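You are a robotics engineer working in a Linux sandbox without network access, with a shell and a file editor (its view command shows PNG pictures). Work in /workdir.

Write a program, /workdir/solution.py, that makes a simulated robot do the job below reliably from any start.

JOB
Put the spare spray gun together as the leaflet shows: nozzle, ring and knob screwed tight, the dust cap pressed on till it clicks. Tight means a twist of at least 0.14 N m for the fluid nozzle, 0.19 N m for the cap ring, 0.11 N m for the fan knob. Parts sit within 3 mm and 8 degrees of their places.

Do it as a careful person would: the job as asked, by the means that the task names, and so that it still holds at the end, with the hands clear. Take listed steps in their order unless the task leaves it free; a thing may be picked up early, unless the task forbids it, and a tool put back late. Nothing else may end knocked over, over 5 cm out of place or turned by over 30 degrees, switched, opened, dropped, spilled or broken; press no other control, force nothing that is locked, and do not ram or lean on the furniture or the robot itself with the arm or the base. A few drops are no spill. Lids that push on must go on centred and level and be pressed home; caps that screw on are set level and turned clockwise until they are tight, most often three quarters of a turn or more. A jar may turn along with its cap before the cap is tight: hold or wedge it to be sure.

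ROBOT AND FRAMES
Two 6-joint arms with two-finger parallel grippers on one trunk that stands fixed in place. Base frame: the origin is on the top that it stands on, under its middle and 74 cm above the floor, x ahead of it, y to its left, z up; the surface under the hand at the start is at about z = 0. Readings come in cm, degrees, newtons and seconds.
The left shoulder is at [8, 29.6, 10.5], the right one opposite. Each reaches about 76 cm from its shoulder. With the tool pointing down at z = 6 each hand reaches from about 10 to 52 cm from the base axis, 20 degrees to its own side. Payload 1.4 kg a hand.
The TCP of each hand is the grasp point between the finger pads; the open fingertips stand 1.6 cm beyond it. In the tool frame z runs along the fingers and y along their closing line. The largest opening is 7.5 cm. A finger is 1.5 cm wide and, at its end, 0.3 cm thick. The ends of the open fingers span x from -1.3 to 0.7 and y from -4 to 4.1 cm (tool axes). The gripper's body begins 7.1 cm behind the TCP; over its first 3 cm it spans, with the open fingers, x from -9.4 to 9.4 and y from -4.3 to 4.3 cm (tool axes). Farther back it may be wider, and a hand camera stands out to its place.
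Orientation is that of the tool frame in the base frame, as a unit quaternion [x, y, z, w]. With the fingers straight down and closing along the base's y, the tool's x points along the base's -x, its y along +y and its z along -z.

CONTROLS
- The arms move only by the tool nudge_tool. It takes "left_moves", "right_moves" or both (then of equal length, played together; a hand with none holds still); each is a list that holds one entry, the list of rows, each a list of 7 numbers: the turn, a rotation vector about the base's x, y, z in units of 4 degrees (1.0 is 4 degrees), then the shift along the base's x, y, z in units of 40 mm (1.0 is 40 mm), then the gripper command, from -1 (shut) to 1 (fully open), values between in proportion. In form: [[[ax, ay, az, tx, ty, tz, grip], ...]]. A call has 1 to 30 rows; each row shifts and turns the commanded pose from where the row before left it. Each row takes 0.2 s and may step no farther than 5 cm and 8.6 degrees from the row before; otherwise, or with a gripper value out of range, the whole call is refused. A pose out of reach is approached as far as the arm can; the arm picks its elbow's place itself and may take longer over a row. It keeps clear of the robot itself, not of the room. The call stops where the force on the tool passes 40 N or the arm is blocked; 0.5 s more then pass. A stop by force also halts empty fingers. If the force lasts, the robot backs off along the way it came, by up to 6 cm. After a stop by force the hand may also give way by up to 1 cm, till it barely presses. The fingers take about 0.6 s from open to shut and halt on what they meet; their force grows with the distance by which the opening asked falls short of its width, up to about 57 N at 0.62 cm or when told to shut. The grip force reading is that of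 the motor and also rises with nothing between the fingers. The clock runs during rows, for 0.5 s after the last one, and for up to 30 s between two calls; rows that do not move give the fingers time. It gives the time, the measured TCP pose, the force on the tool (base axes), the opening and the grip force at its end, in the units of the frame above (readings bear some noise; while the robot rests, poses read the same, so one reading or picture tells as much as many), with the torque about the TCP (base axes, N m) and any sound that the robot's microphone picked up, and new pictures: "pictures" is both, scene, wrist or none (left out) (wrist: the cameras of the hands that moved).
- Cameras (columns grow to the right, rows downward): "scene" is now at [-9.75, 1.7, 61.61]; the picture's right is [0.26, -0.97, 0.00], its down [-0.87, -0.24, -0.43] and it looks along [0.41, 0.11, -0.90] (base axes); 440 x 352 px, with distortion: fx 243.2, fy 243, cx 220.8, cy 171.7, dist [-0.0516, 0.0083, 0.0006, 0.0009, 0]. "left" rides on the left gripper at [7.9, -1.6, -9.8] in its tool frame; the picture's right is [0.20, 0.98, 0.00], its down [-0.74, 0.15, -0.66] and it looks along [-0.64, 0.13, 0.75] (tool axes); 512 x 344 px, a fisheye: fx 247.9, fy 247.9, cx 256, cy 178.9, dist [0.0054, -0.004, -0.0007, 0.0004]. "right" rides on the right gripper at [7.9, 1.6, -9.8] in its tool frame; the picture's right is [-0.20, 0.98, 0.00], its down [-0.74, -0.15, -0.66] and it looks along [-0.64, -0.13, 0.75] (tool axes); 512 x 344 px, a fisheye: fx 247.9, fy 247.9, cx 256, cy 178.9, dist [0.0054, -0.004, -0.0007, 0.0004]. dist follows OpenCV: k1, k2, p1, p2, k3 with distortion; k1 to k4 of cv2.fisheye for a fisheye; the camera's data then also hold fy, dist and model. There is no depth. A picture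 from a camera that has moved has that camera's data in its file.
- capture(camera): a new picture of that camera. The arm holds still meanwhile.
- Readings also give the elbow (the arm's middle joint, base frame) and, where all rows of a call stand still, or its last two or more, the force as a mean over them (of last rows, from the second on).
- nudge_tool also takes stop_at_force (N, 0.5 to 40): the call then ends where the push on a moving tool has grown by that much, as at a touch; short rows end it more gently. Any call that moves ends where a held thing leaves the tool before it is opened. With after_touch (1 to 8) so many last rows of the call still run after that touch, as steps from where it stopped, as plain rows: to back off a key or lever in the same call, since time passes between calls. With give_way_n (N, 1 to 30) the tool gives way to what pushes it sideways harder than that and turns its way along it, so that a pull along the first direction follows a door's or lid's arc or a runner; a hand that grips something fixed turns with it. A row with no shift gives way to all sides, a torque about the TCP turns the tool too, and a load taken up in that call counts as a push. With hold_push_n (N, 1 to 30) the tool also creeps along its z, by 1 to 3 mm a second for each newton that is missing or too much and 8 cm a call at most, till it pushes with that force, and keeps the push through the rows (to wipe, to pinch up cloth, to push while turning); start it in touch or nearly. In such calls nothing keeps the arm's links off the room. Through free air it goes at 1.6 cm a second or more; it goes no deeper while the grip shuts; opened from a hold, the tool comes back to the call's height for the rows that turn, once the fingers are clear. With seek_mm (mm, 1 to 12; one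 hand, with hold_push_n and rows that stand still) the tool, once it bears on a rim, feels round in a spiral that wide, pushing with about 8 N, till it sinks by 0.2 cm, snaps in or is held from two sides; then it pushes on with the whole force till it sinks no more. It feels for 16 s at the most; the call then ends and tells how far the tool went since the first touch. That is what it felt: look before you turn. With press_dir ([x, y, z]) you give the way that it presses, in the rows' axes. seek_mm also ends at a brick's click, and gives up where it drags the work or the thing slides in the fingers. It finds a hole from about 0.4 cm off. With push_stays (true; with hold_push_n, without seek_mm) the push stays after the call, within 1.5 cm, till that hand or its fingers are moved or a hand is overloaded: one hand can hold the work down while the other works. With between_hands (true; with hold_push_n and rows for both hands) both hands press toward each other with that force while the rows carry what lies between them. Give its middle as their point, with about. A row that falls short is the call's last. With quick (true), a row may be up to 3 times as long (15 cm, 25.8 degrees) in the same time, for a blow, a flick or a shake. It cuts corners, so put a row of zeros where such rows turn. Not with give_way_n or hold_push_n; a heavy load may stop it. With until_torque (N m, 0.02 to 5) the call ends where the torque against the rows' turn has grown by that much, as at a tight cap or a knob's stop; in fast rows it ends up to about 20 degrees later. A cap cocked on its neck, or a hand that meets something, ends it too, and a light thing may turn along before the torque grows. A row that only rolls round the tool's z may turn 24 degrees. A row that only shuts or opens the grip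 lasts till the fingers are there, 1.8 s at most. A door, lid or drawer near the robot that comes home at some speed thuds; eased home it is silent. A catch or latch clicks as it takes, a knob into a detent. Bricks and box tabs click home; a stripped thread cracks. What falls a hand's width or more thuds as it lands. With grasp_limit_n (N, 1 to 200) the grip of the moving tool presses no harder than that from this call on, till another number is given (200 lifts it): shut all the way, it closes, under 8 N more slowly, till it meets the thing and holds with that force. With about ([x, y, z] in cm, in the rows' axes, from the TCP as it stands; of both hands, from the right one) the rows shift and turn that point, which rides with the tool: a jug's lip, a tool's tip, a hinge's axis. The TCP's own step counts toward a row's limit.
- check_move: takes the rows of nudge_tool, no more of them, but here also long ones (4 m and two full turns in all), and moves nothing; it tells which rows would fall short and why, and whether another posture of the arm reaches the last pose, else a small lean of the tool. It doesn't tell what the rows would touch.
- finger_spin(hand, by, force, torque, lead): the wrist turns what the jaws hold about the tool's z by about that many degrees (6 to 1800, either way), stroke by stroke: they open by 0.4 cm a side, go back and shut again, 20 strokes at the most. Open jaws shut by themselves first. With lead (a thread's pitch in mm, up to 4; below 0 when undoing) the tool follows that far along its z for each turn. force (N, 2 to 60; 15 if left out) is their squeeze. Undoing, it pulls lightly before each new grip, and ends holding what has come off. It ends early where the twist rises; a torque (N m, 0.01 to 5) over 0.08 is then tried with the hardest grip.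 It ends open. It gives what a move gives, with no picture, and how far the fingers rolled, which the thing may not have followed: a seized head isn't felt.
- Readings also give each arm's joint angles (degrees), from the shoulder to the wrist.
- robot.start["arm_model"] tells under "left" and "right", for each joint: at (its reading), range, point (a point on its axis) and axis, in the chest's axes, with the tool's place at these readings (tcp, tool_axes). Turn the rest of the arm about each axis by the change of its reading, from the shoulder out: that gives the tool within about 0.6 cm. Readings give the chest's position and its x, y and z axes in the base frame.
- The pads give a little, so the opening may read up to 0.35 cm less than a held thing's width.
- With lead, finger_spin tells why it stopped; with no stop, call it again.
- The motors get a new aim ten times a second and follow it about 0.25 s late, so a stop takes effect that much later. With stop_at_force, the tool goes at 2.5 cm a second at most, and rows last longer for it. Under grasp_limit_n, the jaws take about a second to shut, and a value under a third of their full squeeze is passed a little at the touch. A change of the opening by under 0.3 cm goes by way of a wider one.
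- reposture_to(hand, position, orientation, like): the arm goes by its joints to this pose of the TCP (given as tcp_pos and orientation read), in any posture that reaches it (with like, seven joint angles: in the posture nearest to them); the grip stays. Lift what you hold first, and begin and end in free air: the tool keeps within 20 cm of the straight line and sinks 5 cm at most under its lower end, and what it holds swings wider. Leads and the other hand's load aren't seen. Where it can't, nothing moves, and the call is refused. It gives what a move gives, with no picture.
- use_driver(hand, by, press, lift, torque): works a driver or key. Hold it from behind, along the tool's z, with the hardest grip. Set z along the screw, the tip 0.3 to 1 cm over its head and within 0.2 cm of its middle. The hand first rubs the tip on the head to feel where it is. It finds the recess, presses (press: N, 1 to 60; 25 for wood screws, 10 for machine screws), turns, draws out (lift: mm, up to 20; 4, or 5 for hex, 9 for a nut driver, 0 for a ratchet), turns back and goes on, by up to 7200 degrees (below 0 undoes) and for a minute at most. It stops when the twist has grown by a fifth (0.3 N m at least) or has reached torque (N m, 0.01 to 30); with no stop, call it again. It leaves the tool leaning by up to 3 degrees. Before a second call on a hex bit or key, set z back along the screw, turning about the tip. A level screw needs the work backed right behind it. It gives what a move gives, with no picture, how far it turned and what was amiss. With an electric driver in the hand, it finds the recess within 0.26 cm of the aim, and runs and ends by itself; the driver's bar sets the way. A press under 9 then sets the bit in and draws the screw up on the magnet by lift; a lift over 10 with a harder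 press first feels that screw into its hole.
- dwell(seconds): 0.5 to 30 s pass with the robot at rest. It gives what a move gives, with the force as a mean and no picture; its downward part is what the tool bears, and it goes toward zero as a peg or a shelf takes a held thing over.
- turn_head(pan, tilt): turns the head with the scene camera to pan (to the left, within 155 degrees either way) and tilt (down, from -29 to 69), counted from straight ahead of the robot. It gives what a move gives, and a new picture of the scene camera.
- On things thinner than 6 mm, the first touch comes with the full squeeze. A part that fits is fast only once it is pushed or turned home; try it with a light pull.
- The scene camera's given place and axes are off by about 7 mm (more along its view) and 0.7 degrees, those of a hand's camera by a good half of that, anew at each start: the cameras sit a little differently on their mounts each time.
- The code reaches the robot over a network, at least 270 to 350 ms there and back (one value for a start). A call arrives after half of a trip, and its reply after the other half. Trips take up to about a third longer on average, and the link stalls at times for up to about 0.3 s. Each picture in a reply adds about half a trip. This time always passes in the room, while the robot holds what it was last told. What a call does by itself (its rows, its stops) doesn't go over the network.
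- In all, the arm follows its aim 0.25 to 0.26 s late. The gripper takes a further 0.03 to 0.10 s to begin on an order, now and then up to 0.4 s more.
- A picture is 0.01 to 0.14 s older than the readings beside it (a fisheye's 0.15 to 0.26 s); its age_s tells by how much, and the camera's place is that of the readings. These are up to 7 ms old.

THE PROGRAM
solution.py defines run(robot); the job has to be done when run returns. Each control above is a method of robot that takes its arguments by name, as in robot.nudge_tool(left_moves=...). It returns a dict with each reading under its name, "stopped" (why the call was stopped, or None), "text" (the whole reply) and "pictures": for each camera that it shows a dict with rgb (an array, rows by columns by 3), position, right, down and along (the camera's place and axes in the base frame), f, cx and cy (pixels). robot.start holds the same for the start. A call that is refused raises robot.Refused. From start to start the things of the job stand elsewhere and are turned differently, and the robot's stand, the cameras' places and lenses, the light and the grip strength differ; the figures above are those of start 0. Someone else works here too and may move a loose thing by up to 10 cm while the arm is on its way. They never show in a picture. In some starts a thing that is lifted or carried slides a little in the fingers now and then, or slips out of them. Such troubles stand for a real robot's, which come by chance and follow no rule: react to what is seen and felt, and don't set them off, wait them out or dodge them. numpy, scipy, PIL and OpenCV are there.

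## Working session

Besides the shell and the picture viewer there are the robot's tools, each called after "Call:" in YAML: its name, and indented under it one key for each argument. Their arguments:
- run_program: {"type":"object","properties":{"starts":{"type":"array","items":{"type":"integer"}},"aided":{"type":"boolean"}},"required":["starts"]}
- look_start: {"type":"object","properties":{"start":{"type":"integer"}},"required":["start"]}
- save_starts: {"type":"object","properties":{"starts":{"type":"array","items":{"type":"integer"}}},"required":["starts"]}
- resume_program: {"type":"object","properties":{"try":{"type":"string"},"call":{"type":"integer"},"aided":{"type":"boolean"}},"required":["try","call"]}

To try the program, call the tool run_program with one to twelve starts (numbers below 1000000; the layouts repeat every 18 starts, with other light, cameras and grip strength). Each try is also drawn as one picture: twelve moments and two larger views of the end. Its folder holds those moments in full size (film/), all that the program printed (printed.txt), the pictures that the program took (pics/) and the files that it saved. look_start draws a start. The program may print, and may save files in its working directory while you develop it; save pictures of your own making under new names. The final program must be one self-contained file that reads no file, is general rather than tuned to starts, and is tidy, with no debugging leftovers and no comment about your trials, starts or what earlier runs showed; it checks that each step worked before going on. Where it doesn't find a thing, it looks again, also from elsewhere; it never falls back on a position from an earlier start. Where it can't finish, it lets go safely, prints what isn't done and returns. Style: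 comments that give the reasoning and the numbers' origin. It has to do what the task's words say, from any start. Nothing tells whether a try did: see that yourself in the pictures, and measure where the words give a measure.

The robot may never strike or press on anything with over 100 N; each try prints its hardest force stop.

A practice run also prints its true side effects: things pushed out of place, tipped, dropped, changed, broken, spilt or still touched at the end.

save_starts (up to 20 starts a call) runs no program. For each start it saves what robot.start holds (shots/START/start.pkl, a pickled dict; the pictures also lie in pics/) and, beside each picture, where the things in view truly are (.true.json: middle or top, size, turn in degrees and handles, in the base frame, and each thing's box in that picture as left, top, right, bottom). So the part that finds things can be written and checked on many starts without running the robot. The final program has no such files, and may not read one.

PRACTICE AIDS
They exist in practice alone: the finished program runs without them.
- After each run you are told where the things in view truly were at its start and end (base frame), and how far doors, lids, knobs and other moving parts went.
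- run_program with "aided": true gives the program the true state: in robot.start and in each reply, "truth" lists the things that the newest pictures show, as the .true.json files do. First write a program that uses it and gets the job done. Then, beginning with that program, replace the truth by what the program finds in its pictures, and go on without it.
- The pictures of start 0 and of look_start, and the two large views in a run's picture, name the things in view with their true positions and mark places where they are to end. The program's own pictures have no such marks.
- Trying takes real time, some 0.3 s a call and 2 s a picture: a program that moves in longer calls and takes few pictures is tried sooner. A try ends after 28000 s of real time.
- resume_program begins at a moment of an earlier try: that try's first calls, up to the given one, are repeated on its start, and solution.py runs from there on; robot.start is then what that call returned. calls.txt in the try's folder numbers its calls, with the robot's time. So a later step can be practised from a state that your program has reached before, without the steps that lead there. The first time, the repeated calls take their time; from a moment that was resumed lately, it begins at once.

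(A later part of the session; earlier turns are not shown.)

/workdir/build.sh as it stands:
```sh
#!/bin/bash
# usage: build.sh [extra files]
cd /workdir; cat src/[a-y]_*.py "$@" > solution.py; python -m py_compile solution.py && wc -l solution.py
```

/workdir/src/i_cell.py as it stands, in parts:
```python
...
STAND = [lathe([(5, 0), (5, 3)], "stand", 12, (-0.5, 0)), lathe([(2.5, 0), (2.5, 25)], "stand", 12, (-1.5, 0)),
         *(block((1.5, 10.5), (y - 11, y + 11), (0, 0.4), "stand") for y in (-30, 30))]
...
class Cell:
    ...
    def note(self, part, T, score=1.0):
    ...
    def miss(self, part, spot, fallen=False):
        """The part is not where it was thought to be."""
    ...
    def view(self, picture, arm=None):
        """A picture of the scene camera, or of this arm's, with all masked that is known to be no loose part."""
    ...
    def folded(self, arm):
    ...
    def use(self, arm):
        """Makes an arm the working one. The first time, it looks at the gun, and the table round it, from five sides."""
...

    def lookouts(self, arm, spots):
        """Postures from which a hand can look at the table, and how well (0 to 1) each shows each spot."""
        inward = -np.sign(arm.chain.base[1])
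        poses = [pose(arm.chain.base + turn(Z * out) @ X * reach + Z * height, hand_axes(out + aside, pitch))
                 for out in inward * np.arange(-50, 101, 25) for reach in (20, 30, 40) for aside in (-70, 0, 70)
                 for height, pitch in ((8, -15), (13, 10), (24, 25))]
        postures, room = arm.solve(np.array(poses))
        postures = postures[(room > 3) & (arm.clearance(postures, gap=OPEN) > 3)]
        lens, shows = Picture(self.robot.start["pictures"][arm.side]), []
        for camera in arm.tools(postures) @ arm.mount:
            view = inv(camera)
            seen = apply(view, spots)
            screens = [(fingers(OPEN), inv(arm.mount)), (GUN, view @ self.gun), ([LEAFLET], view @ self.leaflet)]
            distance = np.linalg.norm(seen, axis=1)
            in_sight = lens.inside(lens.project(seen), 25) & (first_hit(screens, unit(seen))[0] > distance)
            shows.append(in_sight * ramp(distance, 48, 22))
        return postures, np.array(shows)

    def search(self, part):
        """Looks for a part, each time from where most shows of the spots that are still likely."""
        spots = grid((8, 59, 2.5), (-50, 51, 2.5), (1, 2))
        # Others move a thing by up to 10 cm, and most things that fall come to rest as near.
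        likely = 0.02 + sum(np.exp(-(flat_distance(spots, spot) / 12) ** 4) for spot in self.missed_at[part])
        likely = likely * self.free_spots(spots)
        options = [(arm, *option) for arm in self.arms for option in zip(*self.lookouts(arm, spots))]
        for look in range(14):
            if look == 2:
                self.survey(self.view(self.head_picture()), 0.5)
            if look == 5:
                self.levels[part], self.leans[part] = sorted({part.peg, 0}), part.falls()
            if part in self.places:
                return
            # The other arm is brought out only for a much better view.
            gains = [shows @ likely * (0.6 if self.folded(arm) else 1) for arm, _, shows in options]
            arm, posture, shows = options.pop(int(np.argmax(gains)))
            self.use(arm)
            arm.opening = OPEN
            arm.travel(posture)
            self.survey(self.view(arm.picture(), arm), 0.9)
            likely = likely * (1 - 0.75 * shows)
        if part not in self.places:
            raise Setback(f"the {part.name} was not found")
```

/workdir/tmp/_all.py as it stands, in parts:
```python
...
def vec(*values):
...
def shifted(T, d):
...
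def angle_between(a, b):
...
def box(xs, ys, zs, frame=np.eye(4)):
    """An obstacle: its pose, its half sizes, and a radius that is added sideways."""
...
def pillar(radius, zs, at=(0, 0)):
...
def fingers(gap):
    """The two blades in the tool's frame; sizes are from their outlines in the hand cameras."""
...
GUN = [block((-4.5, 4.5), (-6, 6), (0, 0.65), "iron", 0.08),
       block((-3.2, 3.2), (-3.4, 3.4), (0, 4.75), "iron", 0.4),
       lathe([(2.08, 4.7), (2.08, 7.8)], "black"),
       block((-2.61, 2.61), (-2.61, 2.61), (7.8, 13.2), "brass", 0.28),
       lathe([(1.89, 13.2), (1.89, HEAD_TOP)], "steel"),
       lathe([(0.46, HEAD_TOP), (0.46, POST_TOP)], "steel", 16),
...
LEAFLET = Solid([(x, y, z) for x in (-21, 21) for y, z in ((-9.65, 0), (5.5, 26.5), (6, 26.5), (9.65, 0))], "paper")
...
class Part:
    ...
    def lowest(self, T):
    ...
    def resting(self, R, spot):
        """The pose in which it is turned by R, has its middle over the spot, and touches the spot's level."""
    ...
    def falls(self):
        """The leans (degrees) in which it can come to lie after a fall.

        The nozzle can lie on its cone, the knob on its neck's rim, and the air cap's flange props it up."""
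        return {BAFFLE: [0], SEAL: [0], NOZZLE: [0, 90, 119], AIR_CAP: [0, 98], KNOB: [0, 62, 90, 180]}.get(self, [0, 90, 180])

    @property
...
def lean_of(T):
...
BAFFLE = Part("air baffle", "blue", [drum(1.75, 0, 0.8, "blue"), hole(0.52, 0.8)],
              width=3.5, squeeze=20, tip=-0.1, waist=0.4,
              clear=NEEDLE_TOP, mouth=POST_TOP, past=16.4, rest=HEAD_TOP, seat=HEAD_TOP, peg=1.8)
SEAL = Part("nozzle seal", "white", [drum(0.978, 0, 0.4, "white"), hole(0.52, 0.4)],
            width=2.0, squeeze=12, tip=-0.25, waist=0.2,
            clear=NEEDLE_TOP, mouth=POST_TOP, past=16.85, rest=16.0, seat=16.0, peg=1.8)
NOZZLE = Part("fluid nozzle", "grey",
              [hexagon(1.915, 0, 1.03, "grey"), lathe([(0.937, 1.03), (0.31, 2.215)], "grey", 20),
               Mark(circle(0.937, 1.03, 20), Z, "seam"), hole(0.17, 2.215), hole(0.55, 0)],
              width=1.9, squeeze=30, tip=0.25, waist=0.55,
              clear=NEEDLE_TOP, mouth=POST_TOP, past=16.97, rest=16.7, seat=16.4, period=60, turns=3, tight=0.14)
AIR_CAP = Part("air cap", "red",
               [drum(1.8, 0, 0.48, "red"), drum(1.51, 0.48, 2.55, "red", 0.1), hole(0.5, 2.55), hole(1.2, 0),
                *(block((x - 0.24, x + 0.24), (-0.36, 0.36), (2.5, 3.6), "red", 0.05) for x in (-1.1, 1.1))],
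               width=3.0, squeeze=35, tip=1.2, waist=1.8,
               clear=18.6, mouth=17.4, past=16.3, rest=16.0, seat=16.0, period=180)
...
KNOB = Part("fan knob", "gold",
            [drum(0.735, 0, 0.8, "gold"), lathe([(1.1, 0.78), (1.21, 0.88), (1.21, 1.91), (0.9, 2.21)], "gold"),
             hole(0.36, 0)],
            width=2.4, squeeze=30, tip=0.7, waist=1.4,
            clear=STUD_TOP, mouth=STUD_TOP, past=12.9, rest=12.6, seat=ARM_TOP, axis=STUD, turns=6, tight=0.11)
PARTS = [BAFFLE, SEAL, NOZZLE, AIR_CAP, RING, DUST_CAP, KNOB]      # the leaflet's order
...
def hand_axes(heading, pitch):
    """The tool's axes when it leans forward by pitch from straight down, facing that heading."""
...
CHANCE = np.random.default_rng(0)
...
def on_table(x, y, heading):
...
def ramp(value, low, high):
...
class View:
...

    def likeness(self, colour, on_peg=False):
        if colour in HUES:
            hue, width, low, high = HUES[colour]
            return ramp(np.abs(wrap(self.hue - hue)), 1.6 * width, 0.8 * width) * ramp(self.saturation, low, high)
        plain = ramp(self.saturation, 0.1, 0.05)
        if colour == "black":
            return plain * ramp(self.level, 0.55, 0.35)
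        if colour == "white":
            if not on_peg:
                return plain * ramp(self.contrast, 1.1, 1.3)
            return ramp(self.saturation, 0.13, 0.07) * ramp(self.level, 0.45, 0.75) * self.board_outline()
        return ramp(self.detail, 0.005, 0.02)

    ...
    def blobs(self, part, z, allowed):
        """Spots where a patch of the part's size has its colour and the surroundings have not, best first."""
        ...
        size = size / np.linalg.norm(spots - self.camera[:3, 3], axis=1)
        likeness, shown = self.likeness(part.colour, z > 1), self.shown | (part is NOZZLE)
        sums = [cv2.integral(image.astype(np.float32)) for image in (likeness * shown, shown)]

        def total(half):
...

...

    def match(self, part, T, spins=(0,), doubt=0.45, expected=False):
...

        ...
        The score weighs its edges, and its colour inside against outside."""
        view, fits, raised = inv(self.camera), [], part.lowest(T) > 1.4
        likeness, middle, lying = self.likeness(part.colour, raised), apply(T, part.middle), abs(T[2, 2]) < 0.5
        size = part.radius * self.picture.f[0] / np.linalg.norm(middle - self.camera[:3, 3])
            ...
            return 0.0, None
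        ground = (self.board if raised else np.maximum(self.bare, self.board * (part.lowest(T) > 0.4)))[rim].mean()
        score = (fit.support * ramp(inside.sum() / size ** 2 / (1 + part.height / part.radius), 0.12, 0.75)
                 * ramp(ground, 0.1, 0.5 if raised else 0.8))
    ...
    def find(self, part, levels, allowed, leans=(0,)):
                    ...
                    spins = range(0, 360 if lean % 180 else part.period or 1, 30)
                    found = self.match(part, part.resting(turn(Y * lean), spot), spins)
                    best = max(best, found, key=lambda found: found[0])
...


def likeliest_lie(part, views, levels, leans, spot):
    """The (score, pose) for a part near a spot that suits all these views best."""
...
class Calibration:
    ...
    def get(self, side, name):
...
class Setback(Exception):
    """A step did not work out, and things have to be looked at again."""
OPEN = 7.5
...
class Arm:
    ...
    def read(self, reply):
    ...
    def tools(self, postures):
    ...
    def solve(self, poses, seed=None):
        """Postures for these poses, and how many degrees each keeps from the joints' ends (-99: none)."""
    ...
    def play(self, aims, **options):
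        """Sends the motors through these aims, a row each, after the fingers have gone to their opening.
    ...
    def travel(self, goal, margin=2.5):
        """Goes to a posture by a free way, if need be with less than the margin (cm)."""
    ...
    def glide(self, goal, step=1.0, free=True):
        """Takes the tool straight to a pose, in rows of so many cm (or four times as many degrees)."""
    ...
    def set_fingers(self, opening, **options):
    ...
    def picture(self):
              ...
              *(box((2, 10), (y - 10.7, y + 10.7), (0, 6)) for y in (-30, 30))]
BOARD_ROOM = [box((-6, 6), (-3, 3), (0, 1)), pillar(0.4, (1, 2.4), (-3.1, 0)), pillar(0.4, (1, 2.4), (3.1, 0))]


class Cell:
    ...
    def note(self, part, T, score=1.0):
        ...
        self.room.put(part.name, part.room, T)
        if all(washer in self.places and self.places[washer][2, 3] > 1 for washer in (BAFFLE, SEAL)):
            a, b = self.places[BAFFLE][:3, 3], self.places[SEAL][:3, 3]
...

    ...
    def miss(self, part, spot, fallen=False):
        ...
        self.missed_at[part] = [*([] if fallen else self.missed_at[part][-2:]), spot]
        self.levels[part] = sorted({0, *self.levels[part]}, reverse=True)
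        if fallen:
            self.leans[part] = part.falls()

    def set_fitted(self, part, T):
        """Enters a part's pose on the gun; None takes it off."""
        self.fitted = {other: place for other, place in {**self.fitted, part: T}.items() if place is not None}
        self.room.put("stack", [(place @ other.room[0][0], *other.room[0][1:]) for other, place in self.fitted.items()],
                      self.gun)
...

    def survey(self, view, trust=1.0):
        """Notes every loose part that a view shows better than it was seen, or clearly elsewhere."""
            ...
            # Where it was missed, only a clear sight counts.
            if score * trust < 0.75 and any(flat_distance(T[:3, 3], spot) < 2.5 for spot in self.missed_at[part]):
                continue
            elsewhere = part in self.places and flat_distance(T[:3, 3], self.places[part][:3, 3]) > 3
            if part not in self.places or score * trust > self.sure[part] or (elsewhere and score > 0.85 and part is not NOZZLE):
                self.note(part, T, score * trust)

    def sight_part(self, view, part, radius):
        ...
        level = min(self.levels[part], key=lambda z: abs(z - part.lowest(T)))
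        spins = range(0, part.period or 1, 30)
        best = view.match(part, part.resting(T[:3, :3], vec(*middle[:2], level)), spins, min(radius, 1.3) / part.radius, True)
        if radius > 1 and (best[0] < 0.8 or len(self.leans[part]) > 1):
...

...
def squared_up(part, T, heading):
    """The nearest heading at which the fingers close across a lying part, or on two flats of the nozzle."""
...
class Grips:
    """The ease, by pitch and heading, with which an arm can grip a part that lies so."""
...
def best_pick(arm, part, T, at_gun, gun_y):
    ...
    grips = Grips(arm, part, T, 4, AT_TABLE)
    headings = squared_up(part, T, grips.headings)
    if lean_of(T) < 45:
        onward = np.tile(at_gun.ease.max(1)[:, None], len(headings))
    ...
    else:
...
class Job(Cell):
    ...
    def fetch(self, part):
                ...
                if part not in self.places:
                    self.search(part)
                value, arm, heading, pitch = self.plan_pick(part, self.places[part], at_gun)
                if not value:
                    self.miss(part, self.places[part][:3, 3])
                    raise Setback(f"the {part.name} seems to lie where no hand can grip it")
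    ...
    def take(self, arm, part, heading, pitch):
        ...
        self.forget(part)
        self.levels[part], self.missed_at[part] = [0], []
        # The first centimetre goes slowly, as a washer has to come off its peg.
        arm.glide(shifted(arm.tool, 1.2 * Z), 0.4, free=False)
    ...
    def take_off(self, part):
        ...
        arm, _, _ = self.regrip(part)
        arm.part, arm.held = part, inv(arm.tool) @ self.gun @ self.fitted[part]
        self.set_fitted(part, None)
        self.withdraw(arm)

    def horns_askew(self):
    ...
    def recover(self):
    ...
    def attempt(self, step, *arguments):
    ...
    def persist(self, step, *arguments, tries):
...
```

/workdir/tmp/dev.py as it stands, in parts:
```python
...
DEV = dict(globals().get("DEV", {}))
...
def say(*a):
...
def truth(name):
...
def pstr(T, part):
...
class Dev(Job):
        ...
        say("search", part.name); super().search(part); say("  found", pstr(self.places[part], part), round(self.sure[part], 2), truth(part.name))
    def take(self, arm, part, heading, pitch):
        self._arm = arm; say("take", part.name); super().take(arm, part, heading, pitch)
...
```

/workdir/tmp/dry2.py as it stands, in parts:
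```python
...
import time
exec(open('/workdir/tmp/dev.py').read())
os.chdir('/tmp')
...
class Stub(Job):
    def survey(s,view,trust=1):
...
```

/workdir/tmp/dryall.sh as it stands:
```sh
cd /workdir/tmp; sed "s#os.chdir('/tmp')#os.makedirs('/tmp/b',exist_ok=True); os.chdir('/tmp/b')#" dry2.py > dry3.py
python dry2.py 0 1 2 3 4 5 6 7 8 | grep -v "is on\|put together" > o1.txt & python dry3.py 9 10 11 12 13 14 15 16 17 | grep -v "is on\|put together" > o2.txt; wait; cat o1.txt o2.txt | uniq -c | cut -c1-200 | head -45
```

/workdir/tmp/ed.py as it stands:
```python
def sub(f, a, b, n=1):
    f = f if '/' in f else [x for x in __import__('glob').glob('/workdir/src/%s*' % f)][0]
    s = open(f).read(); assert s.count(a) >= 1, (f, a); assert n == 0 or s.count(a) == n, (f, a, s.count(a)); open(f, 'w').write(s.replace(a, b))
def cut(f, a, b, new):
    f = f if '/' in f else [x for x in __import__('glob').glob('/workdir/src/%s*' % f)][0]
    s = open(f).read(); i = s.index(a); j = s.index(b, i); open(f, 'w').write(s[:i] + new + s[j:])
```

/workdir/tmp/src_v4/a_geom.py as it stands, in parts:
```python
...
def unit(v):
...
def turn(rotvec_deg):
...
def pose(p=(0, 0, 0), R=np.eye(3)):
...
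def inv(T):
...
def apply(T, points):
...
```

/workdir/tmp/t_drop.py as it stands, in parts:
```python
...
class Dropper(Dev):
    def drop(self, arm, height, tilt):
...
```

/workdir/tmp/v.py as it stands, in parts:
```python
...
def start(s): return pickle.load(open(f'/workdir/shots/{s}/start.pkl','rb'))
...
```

View /workdir/tmp/a.png

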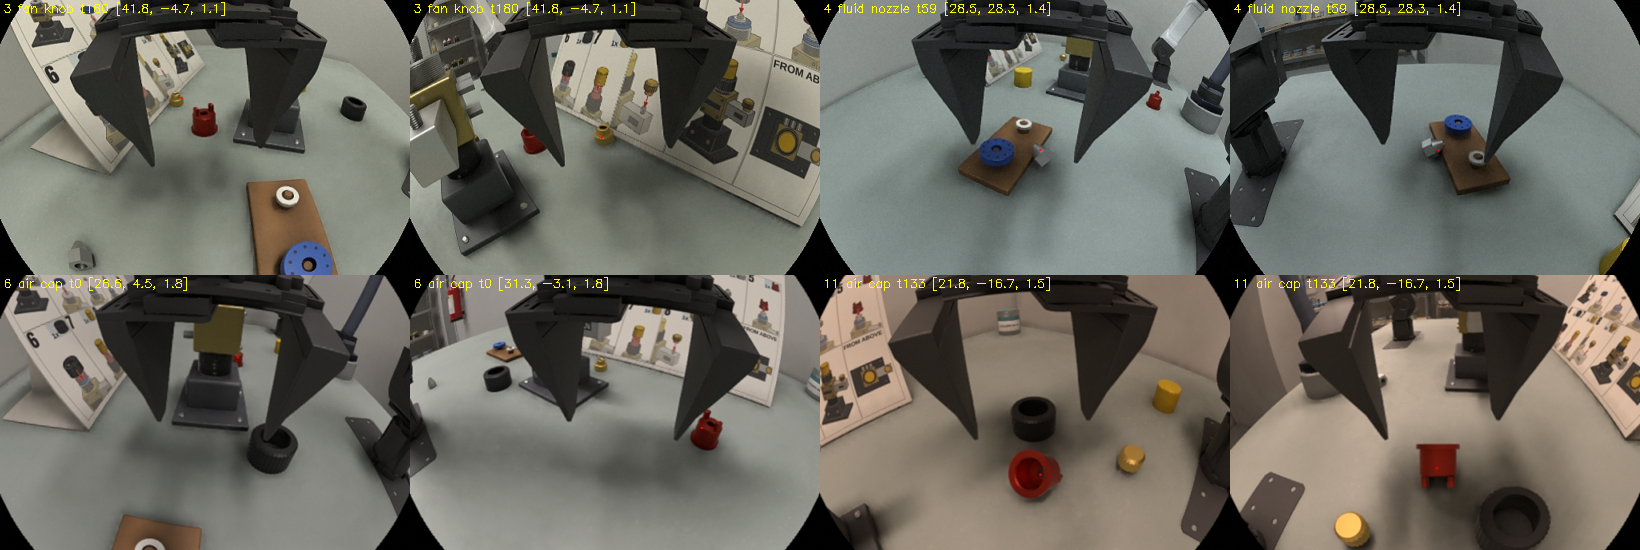

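```bash
cd /workdir; cat > tmp/e1.py <<'E'
import sys; sys.path.insert(0,'/workdir/tmp')
from ed import *
sub('d_', '''        The nozzle can lie on its cone, the knob on its neck's rim, and the air cap's flange props it up."""
        return {BAFFLE: [0], SEAL: [0], NOZZLE: [0, 90, 119], AIR_CAP: [0, 98], KNOB: [0, 62, 90, 180]}.get(self, [0, 90, 180])
''', '''        The nozzle can lie on its cone, the knob on its neck's rim, and the air cap on its flange or on its horns."""
        return {BAFFLE: [0], SEAL: [0], NOZZLE: [0, 90, 119], AIR_CAP: [0, 98, 133],
                KNOB: [0, 62, 90, 180]}.get(self, [0, 90, 180])

    def leaning(self, lean):
        """Its turn when it leans so: onto a flat of the nozzle, or with both horns of the air cap at one height."""
        return turn((X if self is AIR_CAP else Y) * lean)
''')
sub('g_', 'part.resting(turn(Y * lean), spot)', 'part.resting(part.leaning(lean), spot)')
sub('g_', 'lying = self.likeness(part.colour, raised), apply(T, part.middle), abs(T[2, 2]) < 0.5', 'lying = self.likeness(part.colour, raised), apply(T, part.middle), abs(T[2, 2]) < 0.8')
cut('i_', '    def lookouts(', '        postures, room = arm.solve(np.array(poses))', '''    def lookouts(self, arm, poses, spots):
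        """Postures for those of the poses that an arm can take, and how well (0 to 1) each shows each spot."""
''')
sub('i_', '''            screens = [(fingers(OPEN), inv(arm.mount)), (GUN, view @ self.gun), ([LEAFLET], view @ self.leaflet)]
''', '''            screens = [(fingers(OPEN), inv(arm.mount)), (GUN, view @ self.gun), ([LEAFLET], view @ self.leaflet), (STAND, view)]
''')
sub('i_', '''        return postures, np.array(shows)
''', '''        return postures, np.reshape(shows, (-1, len(spots)))
''')
sub('i_', '''        options = [(arm, *option) for arm in self.arms for option in zip(*self.lookouts(arm, spots))]
''', '''        options = []
        for arm in self.arms:
            poses = [pose(arm.chain.base + turn(Z * out) @ X * reach + Z * height, hand_axes(out + aside, pitch))
                     for out in np.sign(arm.chain.base[1]) * np.arange(-100, 51, 25) for reach in (20, 30, 40)
                     for aside in (-70, 0, 70) for height, pitch in ((8, -15), (13, 10), (24, 25))]
            options += [(arm, *option) for option in zip(*self.lookouts(arm, poses, spots))]
''')
open('/workdir/src/i_cell.py','a').write('''
    def examine(self, part):
        """Sees how a part lies that may have fallen. From one side it can pass for standing, so it takes three."""
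        spot = apply(self.places[part], part.middle)
        poses = [on_table(*spot[:2], heading) @ pose((-back, 0, height), hand_axes(0, pitch)) for heading in range(0, 360, 20)
                 for back, height, pitch in ((-3, 8, -15), (0, 8, 15), (5, 9, 35), (9, 14, 25))]
        arm, postures, shows = max(((arm, *self.lookouts(arm, poses, spot[None])) for arm in self.arms),
                                   key=lambda option: option[2].sum() * (0.4 if self.folded(option[0]) else 1))
        self.use(arm)
        eyes = (arm.tools(postures) @ arm.mount)[:, :3, 3] - spot
        gains, views = shows[:, 0] / np.linalg.norm(eyes, axis=1) * CHANCE.uniform(0.85, 1, len(eyes)), []
        while len(views) < 3 and gains.any():
            best = gains.argmax()
            gains *= ramp(np.linalg.norm(unit(eyes) - unit(eyes[best]), axis=1), 0.2, 0.9)
            arm.opening = OPEN
            arm.travel(postures[best])
            views.append(self.view(arm.picture(), arm))
        score, T = likeliest_lie(part, views, self.levels[part], self.leans[part], spot)
        if score < 0.3:
            self.miss(part, spot)
            raise Setback(f"the {part.name} is not where it seemed to lie")
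        self.note(part, T, score)
        self.leans[part] = [min(part.falls(), key=lambda lean: abs(lean - lean_of(T)))]
''')
sub('k_', '''                    self.search(part)
''', '''                    self.search(part)
                if len(self.leans[part]) > 1:
                    self.examine(part)
''')
E
python tmp/e1.py; grep -n "leans" src/*.py | cut -c1-170; sed -n 40,75p src/a_geom.py; grep -n "def hand_axes" -A6 src/*.py
```

```text
src/c_shapes.py:74:# The leaflet's frame: x along its lower edge, y toward its back. The sheet is 42 x 30 cm and leans
src/d_parts.py:40:        """The leans (degrees) in which it can come to lie after a fall.
src/d_parts.py:47:        """Its turn when it leans so: onto a flat of the nozzle, or with both horns of the air cap at one height."""
src/e_kin.py:6:    """The tool's axes when it leans forward by pitch from straight down, facing that heading."""
src/g_find.py:239:    def find(self, part, levels, allowed, leans=(0,)):
src/g_find.py:240:        """The best (score, pose) for the part resting at one of these levels and leans, on a spot that is allowed."""
src/g_find.py:243:            for spot, _ in zip(self.blobs(part, z, allowed), range(6 if len(leans) == 1 else 3)):
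src/g_find.py:244:                for lean in leans if z < 1.4 else [0]:
src/g_find.py:253:def likeliest_lie(part, views, levels, leans, spot):
src/g_find.py:258:    guesses = [view.find(part, levels, near, [lean]) for view in views for lean in leans]
src/h_arm.py:238:        Where a joint would pass its end, it stays there, and the hand keeps its place but leans a little."""
src/i_cell.py:9:# The head's pole stands between the arms and leans back. The robot keeps out of a box 6 cm high round the pole's
src/i_cell.py:29:        # The heights at which each part may rest, and its leans; they grow when it is missed or falls.
src/i_cell.py:30:        self.levels, self.leans = {part: [part.peg] for part in PARTS}, {part: [0] for part in PARTS}
src/i_cell.py:60:            self.leans[part] = part.falls()
src/i_cell.py:158:            score, T = view.find(part, self.levels[part], self.free_spots, self.leans[part])
src/i_cell.py:175:        if radius > 1 and (best[0] < 0.8 or len(self.leans[part]) > 1):
src/i_cell.py:176:            near = view.find(part, self.levels[part], lambda spots: flat_distance(spots, middle) < radius, self.leans[part])
src/i_cell.py:333:                self.levels[part], self.leans[part] = sorted({part.peg, 0}), part.falls()
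src/i_cell.py:363:        score, T = likeliest_lie(part, views, self.levels[part], self.leans[part], spot)
src/i_cell.py:368:        self.leans[part] = [min(part.falls(), key=lambda lean: abs(lean - lean_of(T)))]
src/j_plan.py:5:# The wrist cannot point straight down as high up as the gun's top, so the hand leans forward by a pitch.
src/k_job.py:38:                if len(self.leans[part]) > 1:
src/k_job.py:80:        self.leans[part] = part.falls()     # a grip that fails may tip it over
src/k_job.py:129:        leans = np.array([lean_of(T @ arm.held) for T in grips])
src/k_job.py:131:        worth = np.maximum(ramp(leans, 20, 0), 0.01 * ramp(np.abs(leans - 90), 30, 0))
src/k_job.py:156:        self.leans[part] = part.falls() if angle_between(T[:3, 2], (goal @ arm.held)[:3, 2]) > 8 or lean_of(T) > 45 else [0]
src/k_job.py:167:        # The fingers of a hand that stood a part up, or that leans over backward, do not hold it as the gun needs.


def apply(T, points):
    return np.asarray(points, float) @ T[:3, :3].T + T[:3, 3]


def shifted(T, d):
    return pose(T[:3, 3] + d, T[:3, :3])


def about(point, rotvec_deg):
    """The motion that turns everything about a point."""
    R = turn(rotvec_deg)
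    return pose(point - R @ point, R)


def bearing(v):
    return np.degrees(np.arctan2(v[1], v[0]))


def wrap(angle, period=360.0):
    return (angle + period / 2) % period - period / 2


def angle_between(a, b):
    return np.degrees(np.arccos(np.clip(unit(a) @ unit(b), -1, 1)))


def swing(a, b):
    """The shortest rotation vector that takes direction a to b."""
    return unit(np.cross(a, b)) * angle_between(a, b)


# ---------------------------------------------------------------- pictures

class Picture:
src/e_kin.py:5:def hand_axes(heading, pitch):
src/e_kin.py-6-    """The tool's axes when it leans forward by pitch from straight down, facing that heading."""
src/e_kin.py-7-    return turn(Z * heading) @ turn(Y * (180 - pitch))
src/e_kin.py-8-
src/e_kin.py-9-
src/e_kin.py-10-class Chain:
src/e_kin.py-11-    """One arm's six joints (degrees), for many postures at once."""
```

```bash
cd /workdir; cat > tmp/e1.py <<'E'
import sys; sys.path.insert(0,'/workdir/tmp')
from ed import *
sub('g_', 'part.lowest(T) > 1.4\n', 'part.lowest(T) > BOARD_TOP / 2\n')
sub('g_', '''        ground = (self.board if raised else np.maximum(self.bare, self.board * (part.lowest(T) > 0.4)))[rim].mean()
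''', '''        ground = (self.board if raised else self.bare)[rim].mean()
''')
sub('g_', 'self.likeness(part.colour, z > 1)', 'self.likeness(part.colour, z > 0)')
sub('g_', 'leans if z < 1.4 else [0]', 'leans if z <= BOARD_TOP else [0]')
sub('g_', 'def likeness(self, colour, on_peg=False):', 'def likeness(self, colour, over_board=False):')
sub('g_', 'if not on_peg:', 'if not over_board:')
sub('i_', '''BOARD_ROOM = [box((-6, 6), (-3, 3), (0, 1)), pillar(0.4, (1, 2.4), (-3.1, 0)), pillar(0.4, (1, 2.4), (3.1, 0))]
''', '')
sub('i_', '''        self.levels[part] = sorted({0, *self.levels[part]}, reverse=True)
        if fallen:
            self.leans[part] = part.falls()
''', '''        self.levels[part] = sorted({0, *self.levels[part]}, reverse=True)
        if fallen or any(self.leans[part]):
            self.doubt(part)

    def doubt(self, part):
        """From now on the part may lie in any way, on the table, on the board or on its peg."""
        self.levels[part], self.leans[part] = sorted({0, BOARD_TOP, part.peg}, reverse=True), part.falls()
''')
sub('i_', '''                self.levels[part], self.leans[part] = sorted({part.peg, 0}), part.falls()
''', '''                self.doubt(part)
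''')
sub('k_', '''        self.leans[part] = part.falls()     # a grip that fails may tip it over
''', '''        self.doubt(part)        # a grip that fails may tip it over
''')
sub('k_', '''        self.levels[part], self.missed_at[part] = [0], []
''', '''        self.missed_at[part] = []
''')
sub('k_', '''        self.leans[part] = part.falls() if angle_between(T[:3, 2], (goal @ arm.held)[:3, 2]) > 8 or lean_of(T) > 45 else [0]
''', '''        steady = lean_of(goal @ arm.held) < 8
        self.levels[part], self.leans[part] = [0], [0] if steady else part.falls()
''')
sub('k_', 'if len(self.leans[part]) > 1:', 'if len(self.leans[part]) > 1 or len(self.levels[part]) > 2:')
sub('i_', '''        self.leans[part] = [min(part.falls(), key=lambda lean: abs(lean - lean_of(T)))]
''', '''        self.levels[part] = [min(self.levels[part], key=lambda z: abs(z - part.lowest(T)))]
        self.leans[part] = [min(part.falls(), key=lambda lean: abs(lean - lean_of(T)))]
''')
E
python tmp/e1.py; sed -n 45,100p src/c_shapes.py
```

```text
# The gun's frame: z up its axis from the table, x away from the labels, the FAN arm along -y.
# All sizes were measured by fitting these shapes to hand-camera pictures from many sides.
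HEAD_TOP, POST_TOP, NEEDLE_TOP = 15.2, 17.2, 18.3
STUD, ARM_TOP, STUD_TOP = vec(0, -6.62, 0), 12.0, 13.2


def label(x, ys, zs):
    return Mark([(x, ys[0], zs[0]), (x, ys[1], zs[0]), (x, ys[1], zs[1]), (x, ys[0], zs[1])], -X, "label")


GUN = [block((-4.5, 4.5), (-6, 6), (0, 0.65), "iron", 0.08),
       block((-3.2, 3.2), (-3.4, 3.4), (0, 4.75), "iron", 0.4),
       lathe([(2.08, 4.7), (2.08, 7.8)], "black"),
       block((-2.61, 2.61), (-2.61, 2.61), (7.8, 13.2), "brass", 0.28),
       lathe([(1.89, 13.2), (1.89, HEAD_TOP)], "steel"),
       lathe([(0.46, HEAD_TOP), (0.46, POST_TOP)], "steel", 16),
       lathe([(0.1, POST_TOP), (0.1, NEEDLE_TOP)], "steel", 8, traced=False),
       block((-1.4, 1.4), (-8.05, -2.3), (9.2, ARM_TOP), "steel", 0.2),
       lathe([(0.32, ARM_TOP), (0.32, STUD_TOP)], "steel", 12, at=STUD),
       block((2.6, 4.2), (-1.9, 1.9), (9, 12.5), "pipes", traced=False),
       label(-2.63, (-2, 2), (9.9, 11.08))]
GUN_ROOM = [box((-4.5, 4.5), (-6, 6), (0, 1)), box((-3.5, 3.5), (-3.5, 3.5), (0, 4.8)), pillar(2.2, (4, 8)),
            box((-2.7, 4.4), (-2.7, 2.7), (7.8, 13.2)), box((-1.5, 1.5), (-8.1, 0), (9.2, ARM_TOP)),
            pillar(0.35, (ARM_TOP, STUD_TOP), STUD), pillar(1.9, (13, HEAD_TOP)), pillar(0.5, (15, NEEDLE_TOP))]
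# The gun's stand is fast to a bench with a wall behind it and one to its right, and other things in its far corners.
BOOTH_ROOM = [box((48, 90), (-90, 90), (0, 90)), box((-90, 90), (-90, -62), (0, 90)),
              box((33, 48), (-62, -46), (0, 9)), box((33, 48), (44, 62), (0, 4))]

# The leaflet's frame: x along its lower edge, y toward its back. The sheet is 42 x 30 cm and leans
# by 30 degrees on a foot. Its print, from dark (#) to blank (.), is what the search looks for.
LEAFLET = Solid([(x, y, z) for x in (-21, 21) for y, z in ((-9.65, 0), (5.5, 26.5), (6, 26.5), (9.65, 0))], "paper")
LEAFLET_ROOM = [box((-21, 21), (0, 30.6), (-0.4, 0), pose((0, -9.65, 0), turn(X * 60))),
                box((-21, 21), (-1, 9.7), (0, 14))]
LEAFLET_PRINT = (
    ".+.+++.++..+.+++.++..++.++................",
    ".+++.+++++.+++++++...+++++................",
    ".+.......#....+#+#.....+.#....+++#....+#+.",
    ".+.......+...+++++...+...+...+++++...++#+.",
    "...+#+....................................",
    "...###++..................................",
    "...###++...+##......+.......#+......##....",
    "..+####.....+.......+.......+.......#+....",
    ".+######...+++.....+##......++......++....",
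    "...++++...++#+++...+##+....+##+....+#++...",
    ".........++++++++.+++++++.+++++....++++++.",
    ".#....##+#....##+#....##+........+++.+++..",
    ".+...++++....+++.+...+.+...+#+............",
    ".................+.........+##............",
    "...+#+......++...+..+......###+#+######+..",
    "...###+....+##...#..#+.....###+#+#####+#+.",
    "...+##......#+...++.+.....+####..######+..",
    "...+##+....+##...+++++...+######..........",
    "..+#+++++..+##+..+++++....+++##...........",
    "+++++++++.++++++++++.+++++++++++++++++++++",
)
```

```bash
cd /workdir; cat > tmp/e1.py <<'E'
import sys; sys.path.insert(0,'/workdir/tmp')
from ed import *
sub('c_', '''
# The leaflet's frame:''', '''
# The board that keeps the two washers, each on a peg.
BOARD_TOP = 1.0
BOARD_ROOM = [box((-6, 6), (-3, 3), (0, BOARD_TOP)), *(pillar(0.4, (BOARD_TOP, 2.4), (x, 0)) for x in (-3.1, 3.1))]

# The leaflet's frame:''')
sub('i_', 'self.places[washer][2, 3] > 1 for', 'self.places[washer][2, 3] > washer.peg - 0.4 for')
sub('k_', 'if len(self.leans[part]) > 1 or len(self.levels[part]) > 2:', 'if part in self.doubted:')
sub('i_', '''        self.levels[part], self.leans[part] = sorted({0, BOARD_TOP, part.peg}, reverse=True), part.falls()
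''', '''        self.levels[part], self.leans[part] = sorted({0, BOARD_TOP, part.peg}, reverse=True), part.falls()
        self.doubted.add(part)

    def trust(self, part):
        """From now on the part is taken to lie as it was noted."""
        T = self.places[part]
        self.levels[part] = [min(self.levels[part], key=lambda z: abs(z - part.lowest(T)))]
        self.leans[part] = [min(part.falls(), key=lambda lean: abs(lean - lean_of(T)))]
        self.doubted.discard(part)
''')
sub('i_', '''        self.note(part, T, score)
        self.levels[part] = [min(self.levels[part], key=lambda z: abs(z - part.lowest(T)))]
        self.leans[part] = [min(part.falls(), key=lambda lean: abs(lean - lean_of(T)))]
''', '''        self.note(part, T, score)
        self.trust(part)
''')
sub('i_', '''{part: [0] for part in PARTS}
''', '''{part: [0] for part in PARTS}
        self.doubted = set()
''')
sub('i_', 'def survey(self, view, trust=1.0):', 'def survey(self, view, weight=1.0):')
sub('i_', 'if score * trust < 0.75', 'if score * weight < 0.75')
sub('i_', 'or score * trust > self.sure', 'or score * weight > self.sure')
sub('i_', 'self.note(part, T, score * trust)', 'self.note(part, T, score * weight)')
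sub('k_', '''        steady = lean_of(goal @ arm.held) < 8
        self.levels[part], self.leans[part] = [0], [0] if steady else part.falls()
''', '''        if lean_of(goal @ arm.held) < 8:
            self.trust(part)
''')
sub('k_', '''        arm.part, arm.held = part, inv(arm.tool) @ self.gun @ self.fitted[part]
        self.set_fitted(part, None)
''', '''        arm.part, arm.held = part, inv(arm.tool) @ self.gun @ self.fitted[part]
        self.set_fitted(part, None)
        self.doubt(part)
''')
sub('i_', "if radius > 1 and (best[0] < 0.8 or len(self.leans[part]) > 1):", "if radius > 1 and best[0] < 0.8:")
sub('i_', "        spins = range(0, part.period or 1, 30)\n        best", "        spins = range(0, part.period or 1, 30) if lean_of(T) < 45 else [0]\n        best")
sub('j_', '''    headings = squared_up(part, T, grips.headings)
''', '''    if part.lowest(T) < BOARD_TOP / 2:
        # The board's place is known only roughly, so a fingertip that seems to meet it is not ruled out.
        grips.ease = 0.1 * grips.ease + 0.9 * Grips(arm, part, T, 4, ["table"]).ease
    headings = squared_up(part, T, grips.headings)
''')
E
python tmp/e1.py; cat >> tmp/dev.py <<'E'
E
python - <<'E'
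import re
s=open('/workdir/tmp/dev.py').read()
s=s.replace('''    def take(self, arm''','''    def examine(self, part):
        say("examine", part.name); super().examine(part); say("  lies", pstr(self.places[part], part), round(self.sure[part], 2), truth(part.name))
    def take(self, arm''',1)
open('/workdir/tmp/dev.py','w').write(s)
E
cat > tmp/t_rec.py <<'E'

class Trial(Dropper):
    def low_drop(self, arm, kind):
        part = arm.part
        if kind == 0:
            arm.glide(shifted(arm.tool, vec(*self.rng.uniform(-.5, .5, 2), 0)))
            arm.set_fingers(part.width + 1.5); arm.set_fingers(0); arm.play([arm.aim] * 3)
            say("DROPPED low", part.name); self.attempt(self.check_load, arm); self.recover()
        else: self.drop(arm, self.rng.choice([6, 8]), 55)
    def work(self):
        self.rng = np.random.default_rng(int(abs(self.robot.start["left_tcp_pos"][0] * 1000)))
        self.persist(self.look_round, tries=3)
        for part in DEV.get("parts", PARTS):
            if not self.persist(self.fetch, part, tries=4): continue
            arm = next(a for a in self.arms if a.part); t0 = self.robot.t
            self.attempt(self.low_drop, arm, int(part.peg == 0))
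            ok = self.persist(self.fetch, part, tries=8)
            arm = next((a for a in self.arms if a.part), None)
            if arm: arm.picture()
            say("RESULT", part.name, ok, f"{self.robot.t - t0:.0f}s", arm and pstr(arm.tool @ arm.held, part), truth(part.name))
            self.attempt(self.empty_hands)
E
cat tmp/dry2.py | head -70; bash tmp/dryall.sh
```

```text
# kinematic dry run with stubbed sight
from v import *
import time
exec(open('/workdir/tmp/dev.py').read())
os.chdir('/tmp')
BY={p.name:p for p in PARTS}
class Rb:
    class Refused(Exception): pass
    def __init__(s,n):
        s.start=start(n); s.c={h:Chain(s.start,h) for h in('left','right')}
        s.things={t['name']:t for m in (n,n+18,n+36) for f in glob.glob(f'/workdir/shots/{m}/pics/000_*.true.json') for t in json.load(open(f))['things']}
        s.q={h:c.at.copy() for h,c in s.c.items()}; s.g={h:7.5 for h in s.c}; s.n=0; s.rows=0; s.width=2
    def reply(s):
        r=dict(s.start); r['stopped']=None; r['time_s']=s.n*0.95+s.rows*.2; r['pictures']={}; r['heard']='snap' if s.width==3.6 and min(s.g.values())<3.7 else None
        for h,c in s.c.items():
            T=c.forward(s.q[h])[0][0]; r[h+'_tcp_pos']=T[:3,3]; r[h+'_orientation']=Rotation.from_matrix(T[:3,:3]).as_quat(); r[h+'_joint angles']=np.insert(s.q[h],2,0); r[h+'_finger_gap']=s.g[h]
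        return r
    def capture(s,camera): s.n+=1; return dict(pictures={camera:s.start['pictures'][camera]})
    def nudge_tool(s,**k):
        s.n+=1
        for h,c in s.c.items():
            for row in k.get(h+'_moves',[[]])[0]:
                row=np.array(row); s.rows+=1; assert np.linalg.norm(row[:3])*4<=8.6 and np.linalg.norm(row[3:6])*4<=5,row
                T=c.forward(s.q[h])[0][0]; T=pose(T[:3,3]+row[3:6]*4,turn(row[:3]*4)@T[:3,:3])
                q,m=c.inverse(T,s.q[h]); s.q[h]=q[0]; s.g[h]=(row[6]+1)*3.75 or s.width
                if not m[0] or (q[0]<c.low).any() or (q[0]>c.high).any(): say('LIMIT',h,q)
        return s.reply()
DEAD_BAND*=1e-3; PLAY*=1e-3
LEAN=float(os.environ.get('LEAN',0)); rnd=np.random.default_rng(1)
class Stub(Job):
    def survey(s,view,trust=1):
        if s.sure: return
        for p in PARTS:
            t=s.robot._r.things.get(p.name)
            if t is None: s.set_fitted(p,pose(p.axis+p.seat*Z)); say('skipped',p.name); continue
            lean=LEAN and (p.falls()[1:][:1+(LEAN>100)] or [0])[-1]
            s.note(p,p.resting(turn(Z*t['yaw'])@turn(Y*lean),vec(*t['centre'][:2],p.peg)))
    def view(s,*a): return None
    def sight_part(s,v,part,r): return 1,s.places[part]
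    def sight_gun(s,*a): return True
    def sight_fingers(s,*a): return True
    def sight_load(s,*a): return True
    def sight_horns(s,*a):
        if RING in s.fitted and not hasattr(s,'_h'): s._h=1; s.set_fitted(AIR_CAP,AIR_CAP.upright(16,97))
    def sight_fitted(s,arm,pic,part): return pose(part.axis+part.seat*Z,s.fitted[part][:3,:3])
    def shut(s,arm,part,sq,*a): s.robot._r.width=part.width-0.1; super().shut(arm,part,sq)
    def resistance(s,arm,part): return 1.0*(s.turned[part]>360*part.turns)
class Trial(Dev,Stub): pass
Logged.save=lambda *a:None
for n in sys.argv[1:]:
    open('dbg.txt','w'); Dev.turned=dict.fromkeys(PARTS,0.0); t=time.time(); r=Rb(int(n)); _p=_print; _print=lambda *a,**k:_p(*a,**k) if k else None; run(r); _print=_p
    L=open('dbg.txt').read(); open(f'/workdir/tmp/dry_{n}.txt','w').write(L)
    _print(n,'calls',r.n,'time',round(r.reply()['time_s']),'cpu',round(time.time()-t),'relays',L.count('put down'),'limits',L.count('LIMIT'),[l.split('PRINT ')[1] for l in L.split('\n') if 'PRINT' in l and 'is on' not in l][:4], L[-600:] if 'Traceback' in L else '',flush=True)
      1 0 calls 373 time 869 cpu 24 relays 1 limits 0 [] 
      1 1 calls 346 time 840 cpu 20 relays 0 limits 0 [] 
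      1 2 calls 347 time 850 cpu 21 relays 0 limits 0 [] 
      1 3 calls 378 time 857 cpu 18 relays 0 limits 0 [] 
      1 4 calls 344 time 832 cpu 17 relays 0 limits 0 [] 
      1 5 calls 370 time 860 cpu 17 relays 0 limits 0 [] 
      1 6 calls 370 time 859 cpu 16 relays 0 limits 0 [] 
      1 7 calls 341 time 829 cpu 19 relays 0 limits 0 [] 
      1 8 calls 347 time 843 cpu 19 relays 0 limits 0 [] 
      1 9 calls 341 time 824 cpu 19 relays 0 limits 0 [] 
      1 10 calls 390 time 888 cpu 20 relays 0 limits 0 [] 
      1 11 calls 312 time 780 cpu 18 relays 0 limits 0 [] 
      1 12 calls 345 time 837 cpu 19 relays 0 limits 0 [] 
      1 13 calls 323 time 798 cpu 16 relays 0 limits 0 [] 
      1 14 calls 350 time 878 cpu 18 relays 0 limits 0 [] 
      1 15 calls 344 time 837 cpu 18 relays 0 limits 0 [] 
      1 16 calls 347 time 834 cpu 18 relays 0 limits 0 [] 
      1 the air cap's horns stay askew
      1 17 calls 429 time 931 cpu 18 relays 0 limits 0 [] 
```

```bash
cd /workdir; ./build.sh tmp/dev.py tmp/t_drop.py tmp/t_rec.py
```

```text
2454 solution.py
```

Call:
run_program:
  starts: [0,3,7,8,11,14]
  aided: true

```text
start 0: the program ran to its end; ended at 1258 s after 509 calls; force stops 2, the hardest at 45 N; side effects: none; picture: runs/021_start0/film.png
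truly, at the start (base frame, cm): air baffle middle [27.6, 42.6, 2.2], turned -83.0 degrees; nozzle seal middle [28.4, 36.5, 2.0], turned -83.0 degrees; air cap middle [13.0, 15.7, 1.8], turned -116.0 degrees; fluid nozzle middle [39.0, 17.0, 1.1], turned -32.0 degrees; cap ring middle [38.8, -16.4, 1.4], turned 117.0 degrees; dust cap middle [34.2, 3.5, 1.7], turned 67.0 degrees; fan knob middle [25.4, 5.2, 1.1], turned -107.0 degrees; leaflet middle [58.6, 31.2, 13.3], turned -83.0 degrees; peg board middle [28.0, 39.6, 1.2], turned -83.0 degrees; sealed lacquer tin middle [70.5, -34.0, 3.9], turned -130.0 degrees
truly, at the end (base frame, cm): air baffle middle [27.4, -3.4, 0.4], turned 151.0 degrees; nozzle seal middle [16.0, -8.3, 0.2], turned 0.0 degrees; air cap middle [11.3, 0.2, 1.8], turned 83.0 degrees; fluid nozzle middle [17.8, 4.8, 0.8], turned -164.0 degrees; cap ring middle [15.1, 11.9, 1.4], turned 64.0 degrees; dust cap middle [19.2, -0.1, 1.7], turned 152.0 degrees; fan knob middle [39.1, 31.7, 1.1], turned 6.0 degrees; peg board middle [27.9, 39.6, 1.2], turned -83.0 degrees; leaflet middle [58.6, 31.2, 13.3], turned -83.0 degrees
time 1258.2 calls 509

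start 3: the program ran to its end; ended at 1040 s after 421 calls; force stops 0; side effects: none; picture: runs/021_start3/film.png
truly, at the start (base frame, cm): air baffle middle [12.3, -2.6, 2.2], turned -29.0 degrees; nozzle seal middle [17.8, -5.6, 2.0], turned -29.0 degrees; air cap middle [32.7, -5.4, 1.8], turned -88.0 degrees; fluid nozzle middle [10.7, 5.4, 1.1], turned 166.0 degrees; cap ring middle [23.9, -31.1, 1.4], turned -168.0 degrees; dust cap middle [36.9, -29.8, 1.7], turned -42.0 degrees; fan knob middle [39.6, -24.7, 1.1], turned 21.0 degrees; painted swatch middle [21.6, 51.3, 0.9], turned -20.0 degrees; leaflet middle [51.6, 1.2, 13.3], turned -41.0 degrees; peg board middle [15.0, -4.1, 1.2], turned -29.0 degrees
truly, at the end (base frame, cm): nozzle seal middle [31.1, -35.7, 0.2], turned 133.0 degrees; air cap middle [19.8, 7.3, 1.8], turned 9.0 degrees; fluid nozzle middle [31.0, -27.6, 1.1], turned 144.0 degrees; cap ring middle [27.7, -0.7, 1.4], turned 144.0 degrees; dust cap middle [12.1, 7.4, 1.7], turned 7.0 degrees; fan knob middle [11.4, -12.4, 1.2], turned 161.0 degrees; peg board middle [14.9, -4.1, 1.2], turned -28.0 degrees; painted swatch middle [21.6, 51.3, 0.9], turned -20.0 degrees; leaflet middle [52.4, 1.7, 13.3], turned -43.0 degrees
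time 1039.5 calls 421

start 7: the program ran to its end; ended at 839 s after 358 calls; force stops 0; side effects: none; picture: runs/021_start7/film.png
truly, at the start (base frame, cm): air baffle middle [26.2, 27.3, 2.2], turned -81.0 degrees; nozzle seal middle [27.1, 21.2, 2.0], turned -81.0 degrees; air cap middle [42.2, -31.4, 1.8], turned -123.0 degrees; fluid nozzle middle [38.1, 12.1, 1.1], turned -83.0 degrees; cap ring middle [23.7, -19.7, 1.4], turned 97.0 degrees; dust cap middle [15.4, -8.4, 1.7], turned 4.0 degrees; fan knob middle [31.1, -29.7, 1.1], turned 82.0 degrees; peg board middle [26.6, 24.3, 1.2], turned -81.0 degrees; leaflet middle [54.1, 5.8, 13.3], turned -87.0 degrees; sealed lacquer tin middle [65.5, -49.0, 3.9], turned -130.0 degrees; painted swatch middle [66.5, 56.0, 0.9], turned -65.0 degrees
truly, at the end (base frame, cm): air baffle middle [34.5, 36.2, 0.4], turned 103.0 degrees; nozzle seal middle [34.4, 16.6, 0.2], turned -115.0 degrees; air cap middle [11.0, -0.1, 1.8], turned -57.0 degrees; fluid nozzle middle [31.3, 23.8, 1.0], turned 124.0 degrees; cap ring middle [25.2, -20.1, 1.4], turned 83.0 degrees; dust cap middle [38.5, -35.6, 1.7], turned -102.0 degrees; fan knob middle [34.9, -23.8, 1.1], turned -41.0 degrees; leaflet middle [54.1, 5.8, 13.3], turned -87.0 degrees; peg board middle [26.6, 24.4, 1.2], turned -83.0 degrees; sealed lacquer tin middle [65.5, -49.0, 3.9], turned -130.0 degrees
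time 838.8 calls 358

start 8: the program ran to its end; ended at 916 s after 386 calls; force stops 0; side effects: none; picture: runs/021_start8/film.png
truly, at the start (base frame, cm): air baffle middle [21.7, 29.1, 2.2], turned -71.0 degrees; nozzle seal middle [23.7, 23.2, 2.0], turned -71.0 degrees; air cap middle [38.1, 6.9, 1.8], turned 170.0 degrees; fluid nozzle middle [11.2, 12.0, 1.1], turned 57.0 degrees; cap ring middle [33.8, -15.4, 1.4], turned 92.0 degrees; dust cap middle [11.5, -3.8, 1.7], turned 8.0 degrees; fan knob middle [24.7, -13.9, 1.1], turned -108.0 degrees; peg board middle [22.7, 26.3, 1.2], turned -71.0 degrees; leaflet middle [56.7, 2.4, 13.3], turned -93.0 degrees; sealed lacquer tin middle [65.5, -49.0, 3.9], turned -130.0 degrees; painted swatch middle [66.5, 56.0, 0.9], turned -65.0 degrees
truly, at the end (base frame, cm): 
time 916.2 calls 386

start 11: the program ran to its end; ended at 1186 s after 493 calls; force stops 0; side effects: none; picture: runs/021_start11/film.png
truly, at the start (base frame, cm): air baffle middle [33.5, 18.1, 2.2], turned -83.0 degrees; nozzle seal middle [34.2, 12.0, 2.0], turned -83.0 degrees; air cap middle [14.7, 7.0, 1.8], turned -77.0 degrees; fluid nozzle middle [17.5, -5.9, 1.1], turned 20.0 degrees; cap ring middle [27.4, -21.5, 1.4], turned 104.0 degrees; fan knob middle [16.6, -23.2, 1.1], turned 137.0 degrees; peg board middle [33.9, 15.2, 1.2], turned -83.0 degrees; leaflet middle [56.5, 7.9, 13.3], turned -94.0 degrees; sealed lacquer tin middle [65.5, -49.0, 3.9], turned -130.0 degrees; painted swatch middle [66.5, 56.0, 0.9], turned -65.0 degrees
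truly, at the end (base frame, cm): air baffle middle [32.0, 28.0, 0.4], turned -172.0 degrees; nozzle seal middle [32.9, 35.5, 0.2], turned 57.0 degrees; air cap middle [40.3, 31.2, 1.8], turned -33.0 degrees; fluid nozzle middle [27.5, -36.1, 1.1], turned 171.0 degrees; cap ring middle [31.9, -12.0, 1.4], turned -123.0 degrees; dust cap middle [40.1, -35.9, 1.7], turned -143.0 degrees; fan knob middle [43.7, -24.0, 1.1], turned 44.0 degrees; sealed lacquer tin middle [65.5, -49.0, 3.9], turned -130.0 degrees; leaflet middle [56.5, 7.9, 13.3], turned -94.0 degrees; peg board middle [33.5, 15.2, 1.2], turned -83.0 degrees
time 1185.5 calls 493

start 14: the program ran to its end; ended at 1480 s after 576 calls; force stops 0; side effects: none; picture: runs/021_start14/film.png
truly, at the start (base frame, cm): air baffle middle [21.2, 38.1, 2.2], turned -122.0 degrees; air cap middle [31.8, -24.9, 1.8], turned -149.0 degrees; fluid nozzle middle [21.6, 2.9, 1.1], turned 97.0 degrees; cap ring middle [14.7, -4.7, 1.4], turned 160.0 degrees; dust cap middle [33.9, 7.8, 1.7], turned 91.0 degrees; fan knob middle [28.5, 28.4, 1.1], turned -122.0 degrees; leaflet middle [53.5, 22.7, 13.3], turned -88.0 degrees; peg board middle [19.6, 35.6, 1.2], turned -122.0 degrees; sealed lacquer tin middle [65.5, -39.0, 3.9], turned -130.0 degrees
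truly, at the end (base frame, cm): air baffle middle [31.4, 35.8, 0.4], turned -117.0 degrees; air cap middle [35.5, 23.8, 1.8], turned -99.0 degrees; cap ring middle [11.9, -7.7, 1.4], turned -30.0 degrees; dust cap middle [23.8, -11.8, 1.7], turned 85.0 degrees; fan knob middle [19.6, 0.5, 1.1], turned -159.0 degrees; peg board middle [19.6, 35.5, 1.2], turned -122.0 degrees; leaflet middle [53.5, 22.7, 13.3], turned -88.0 degrees
time 1479.5 calls 576
```

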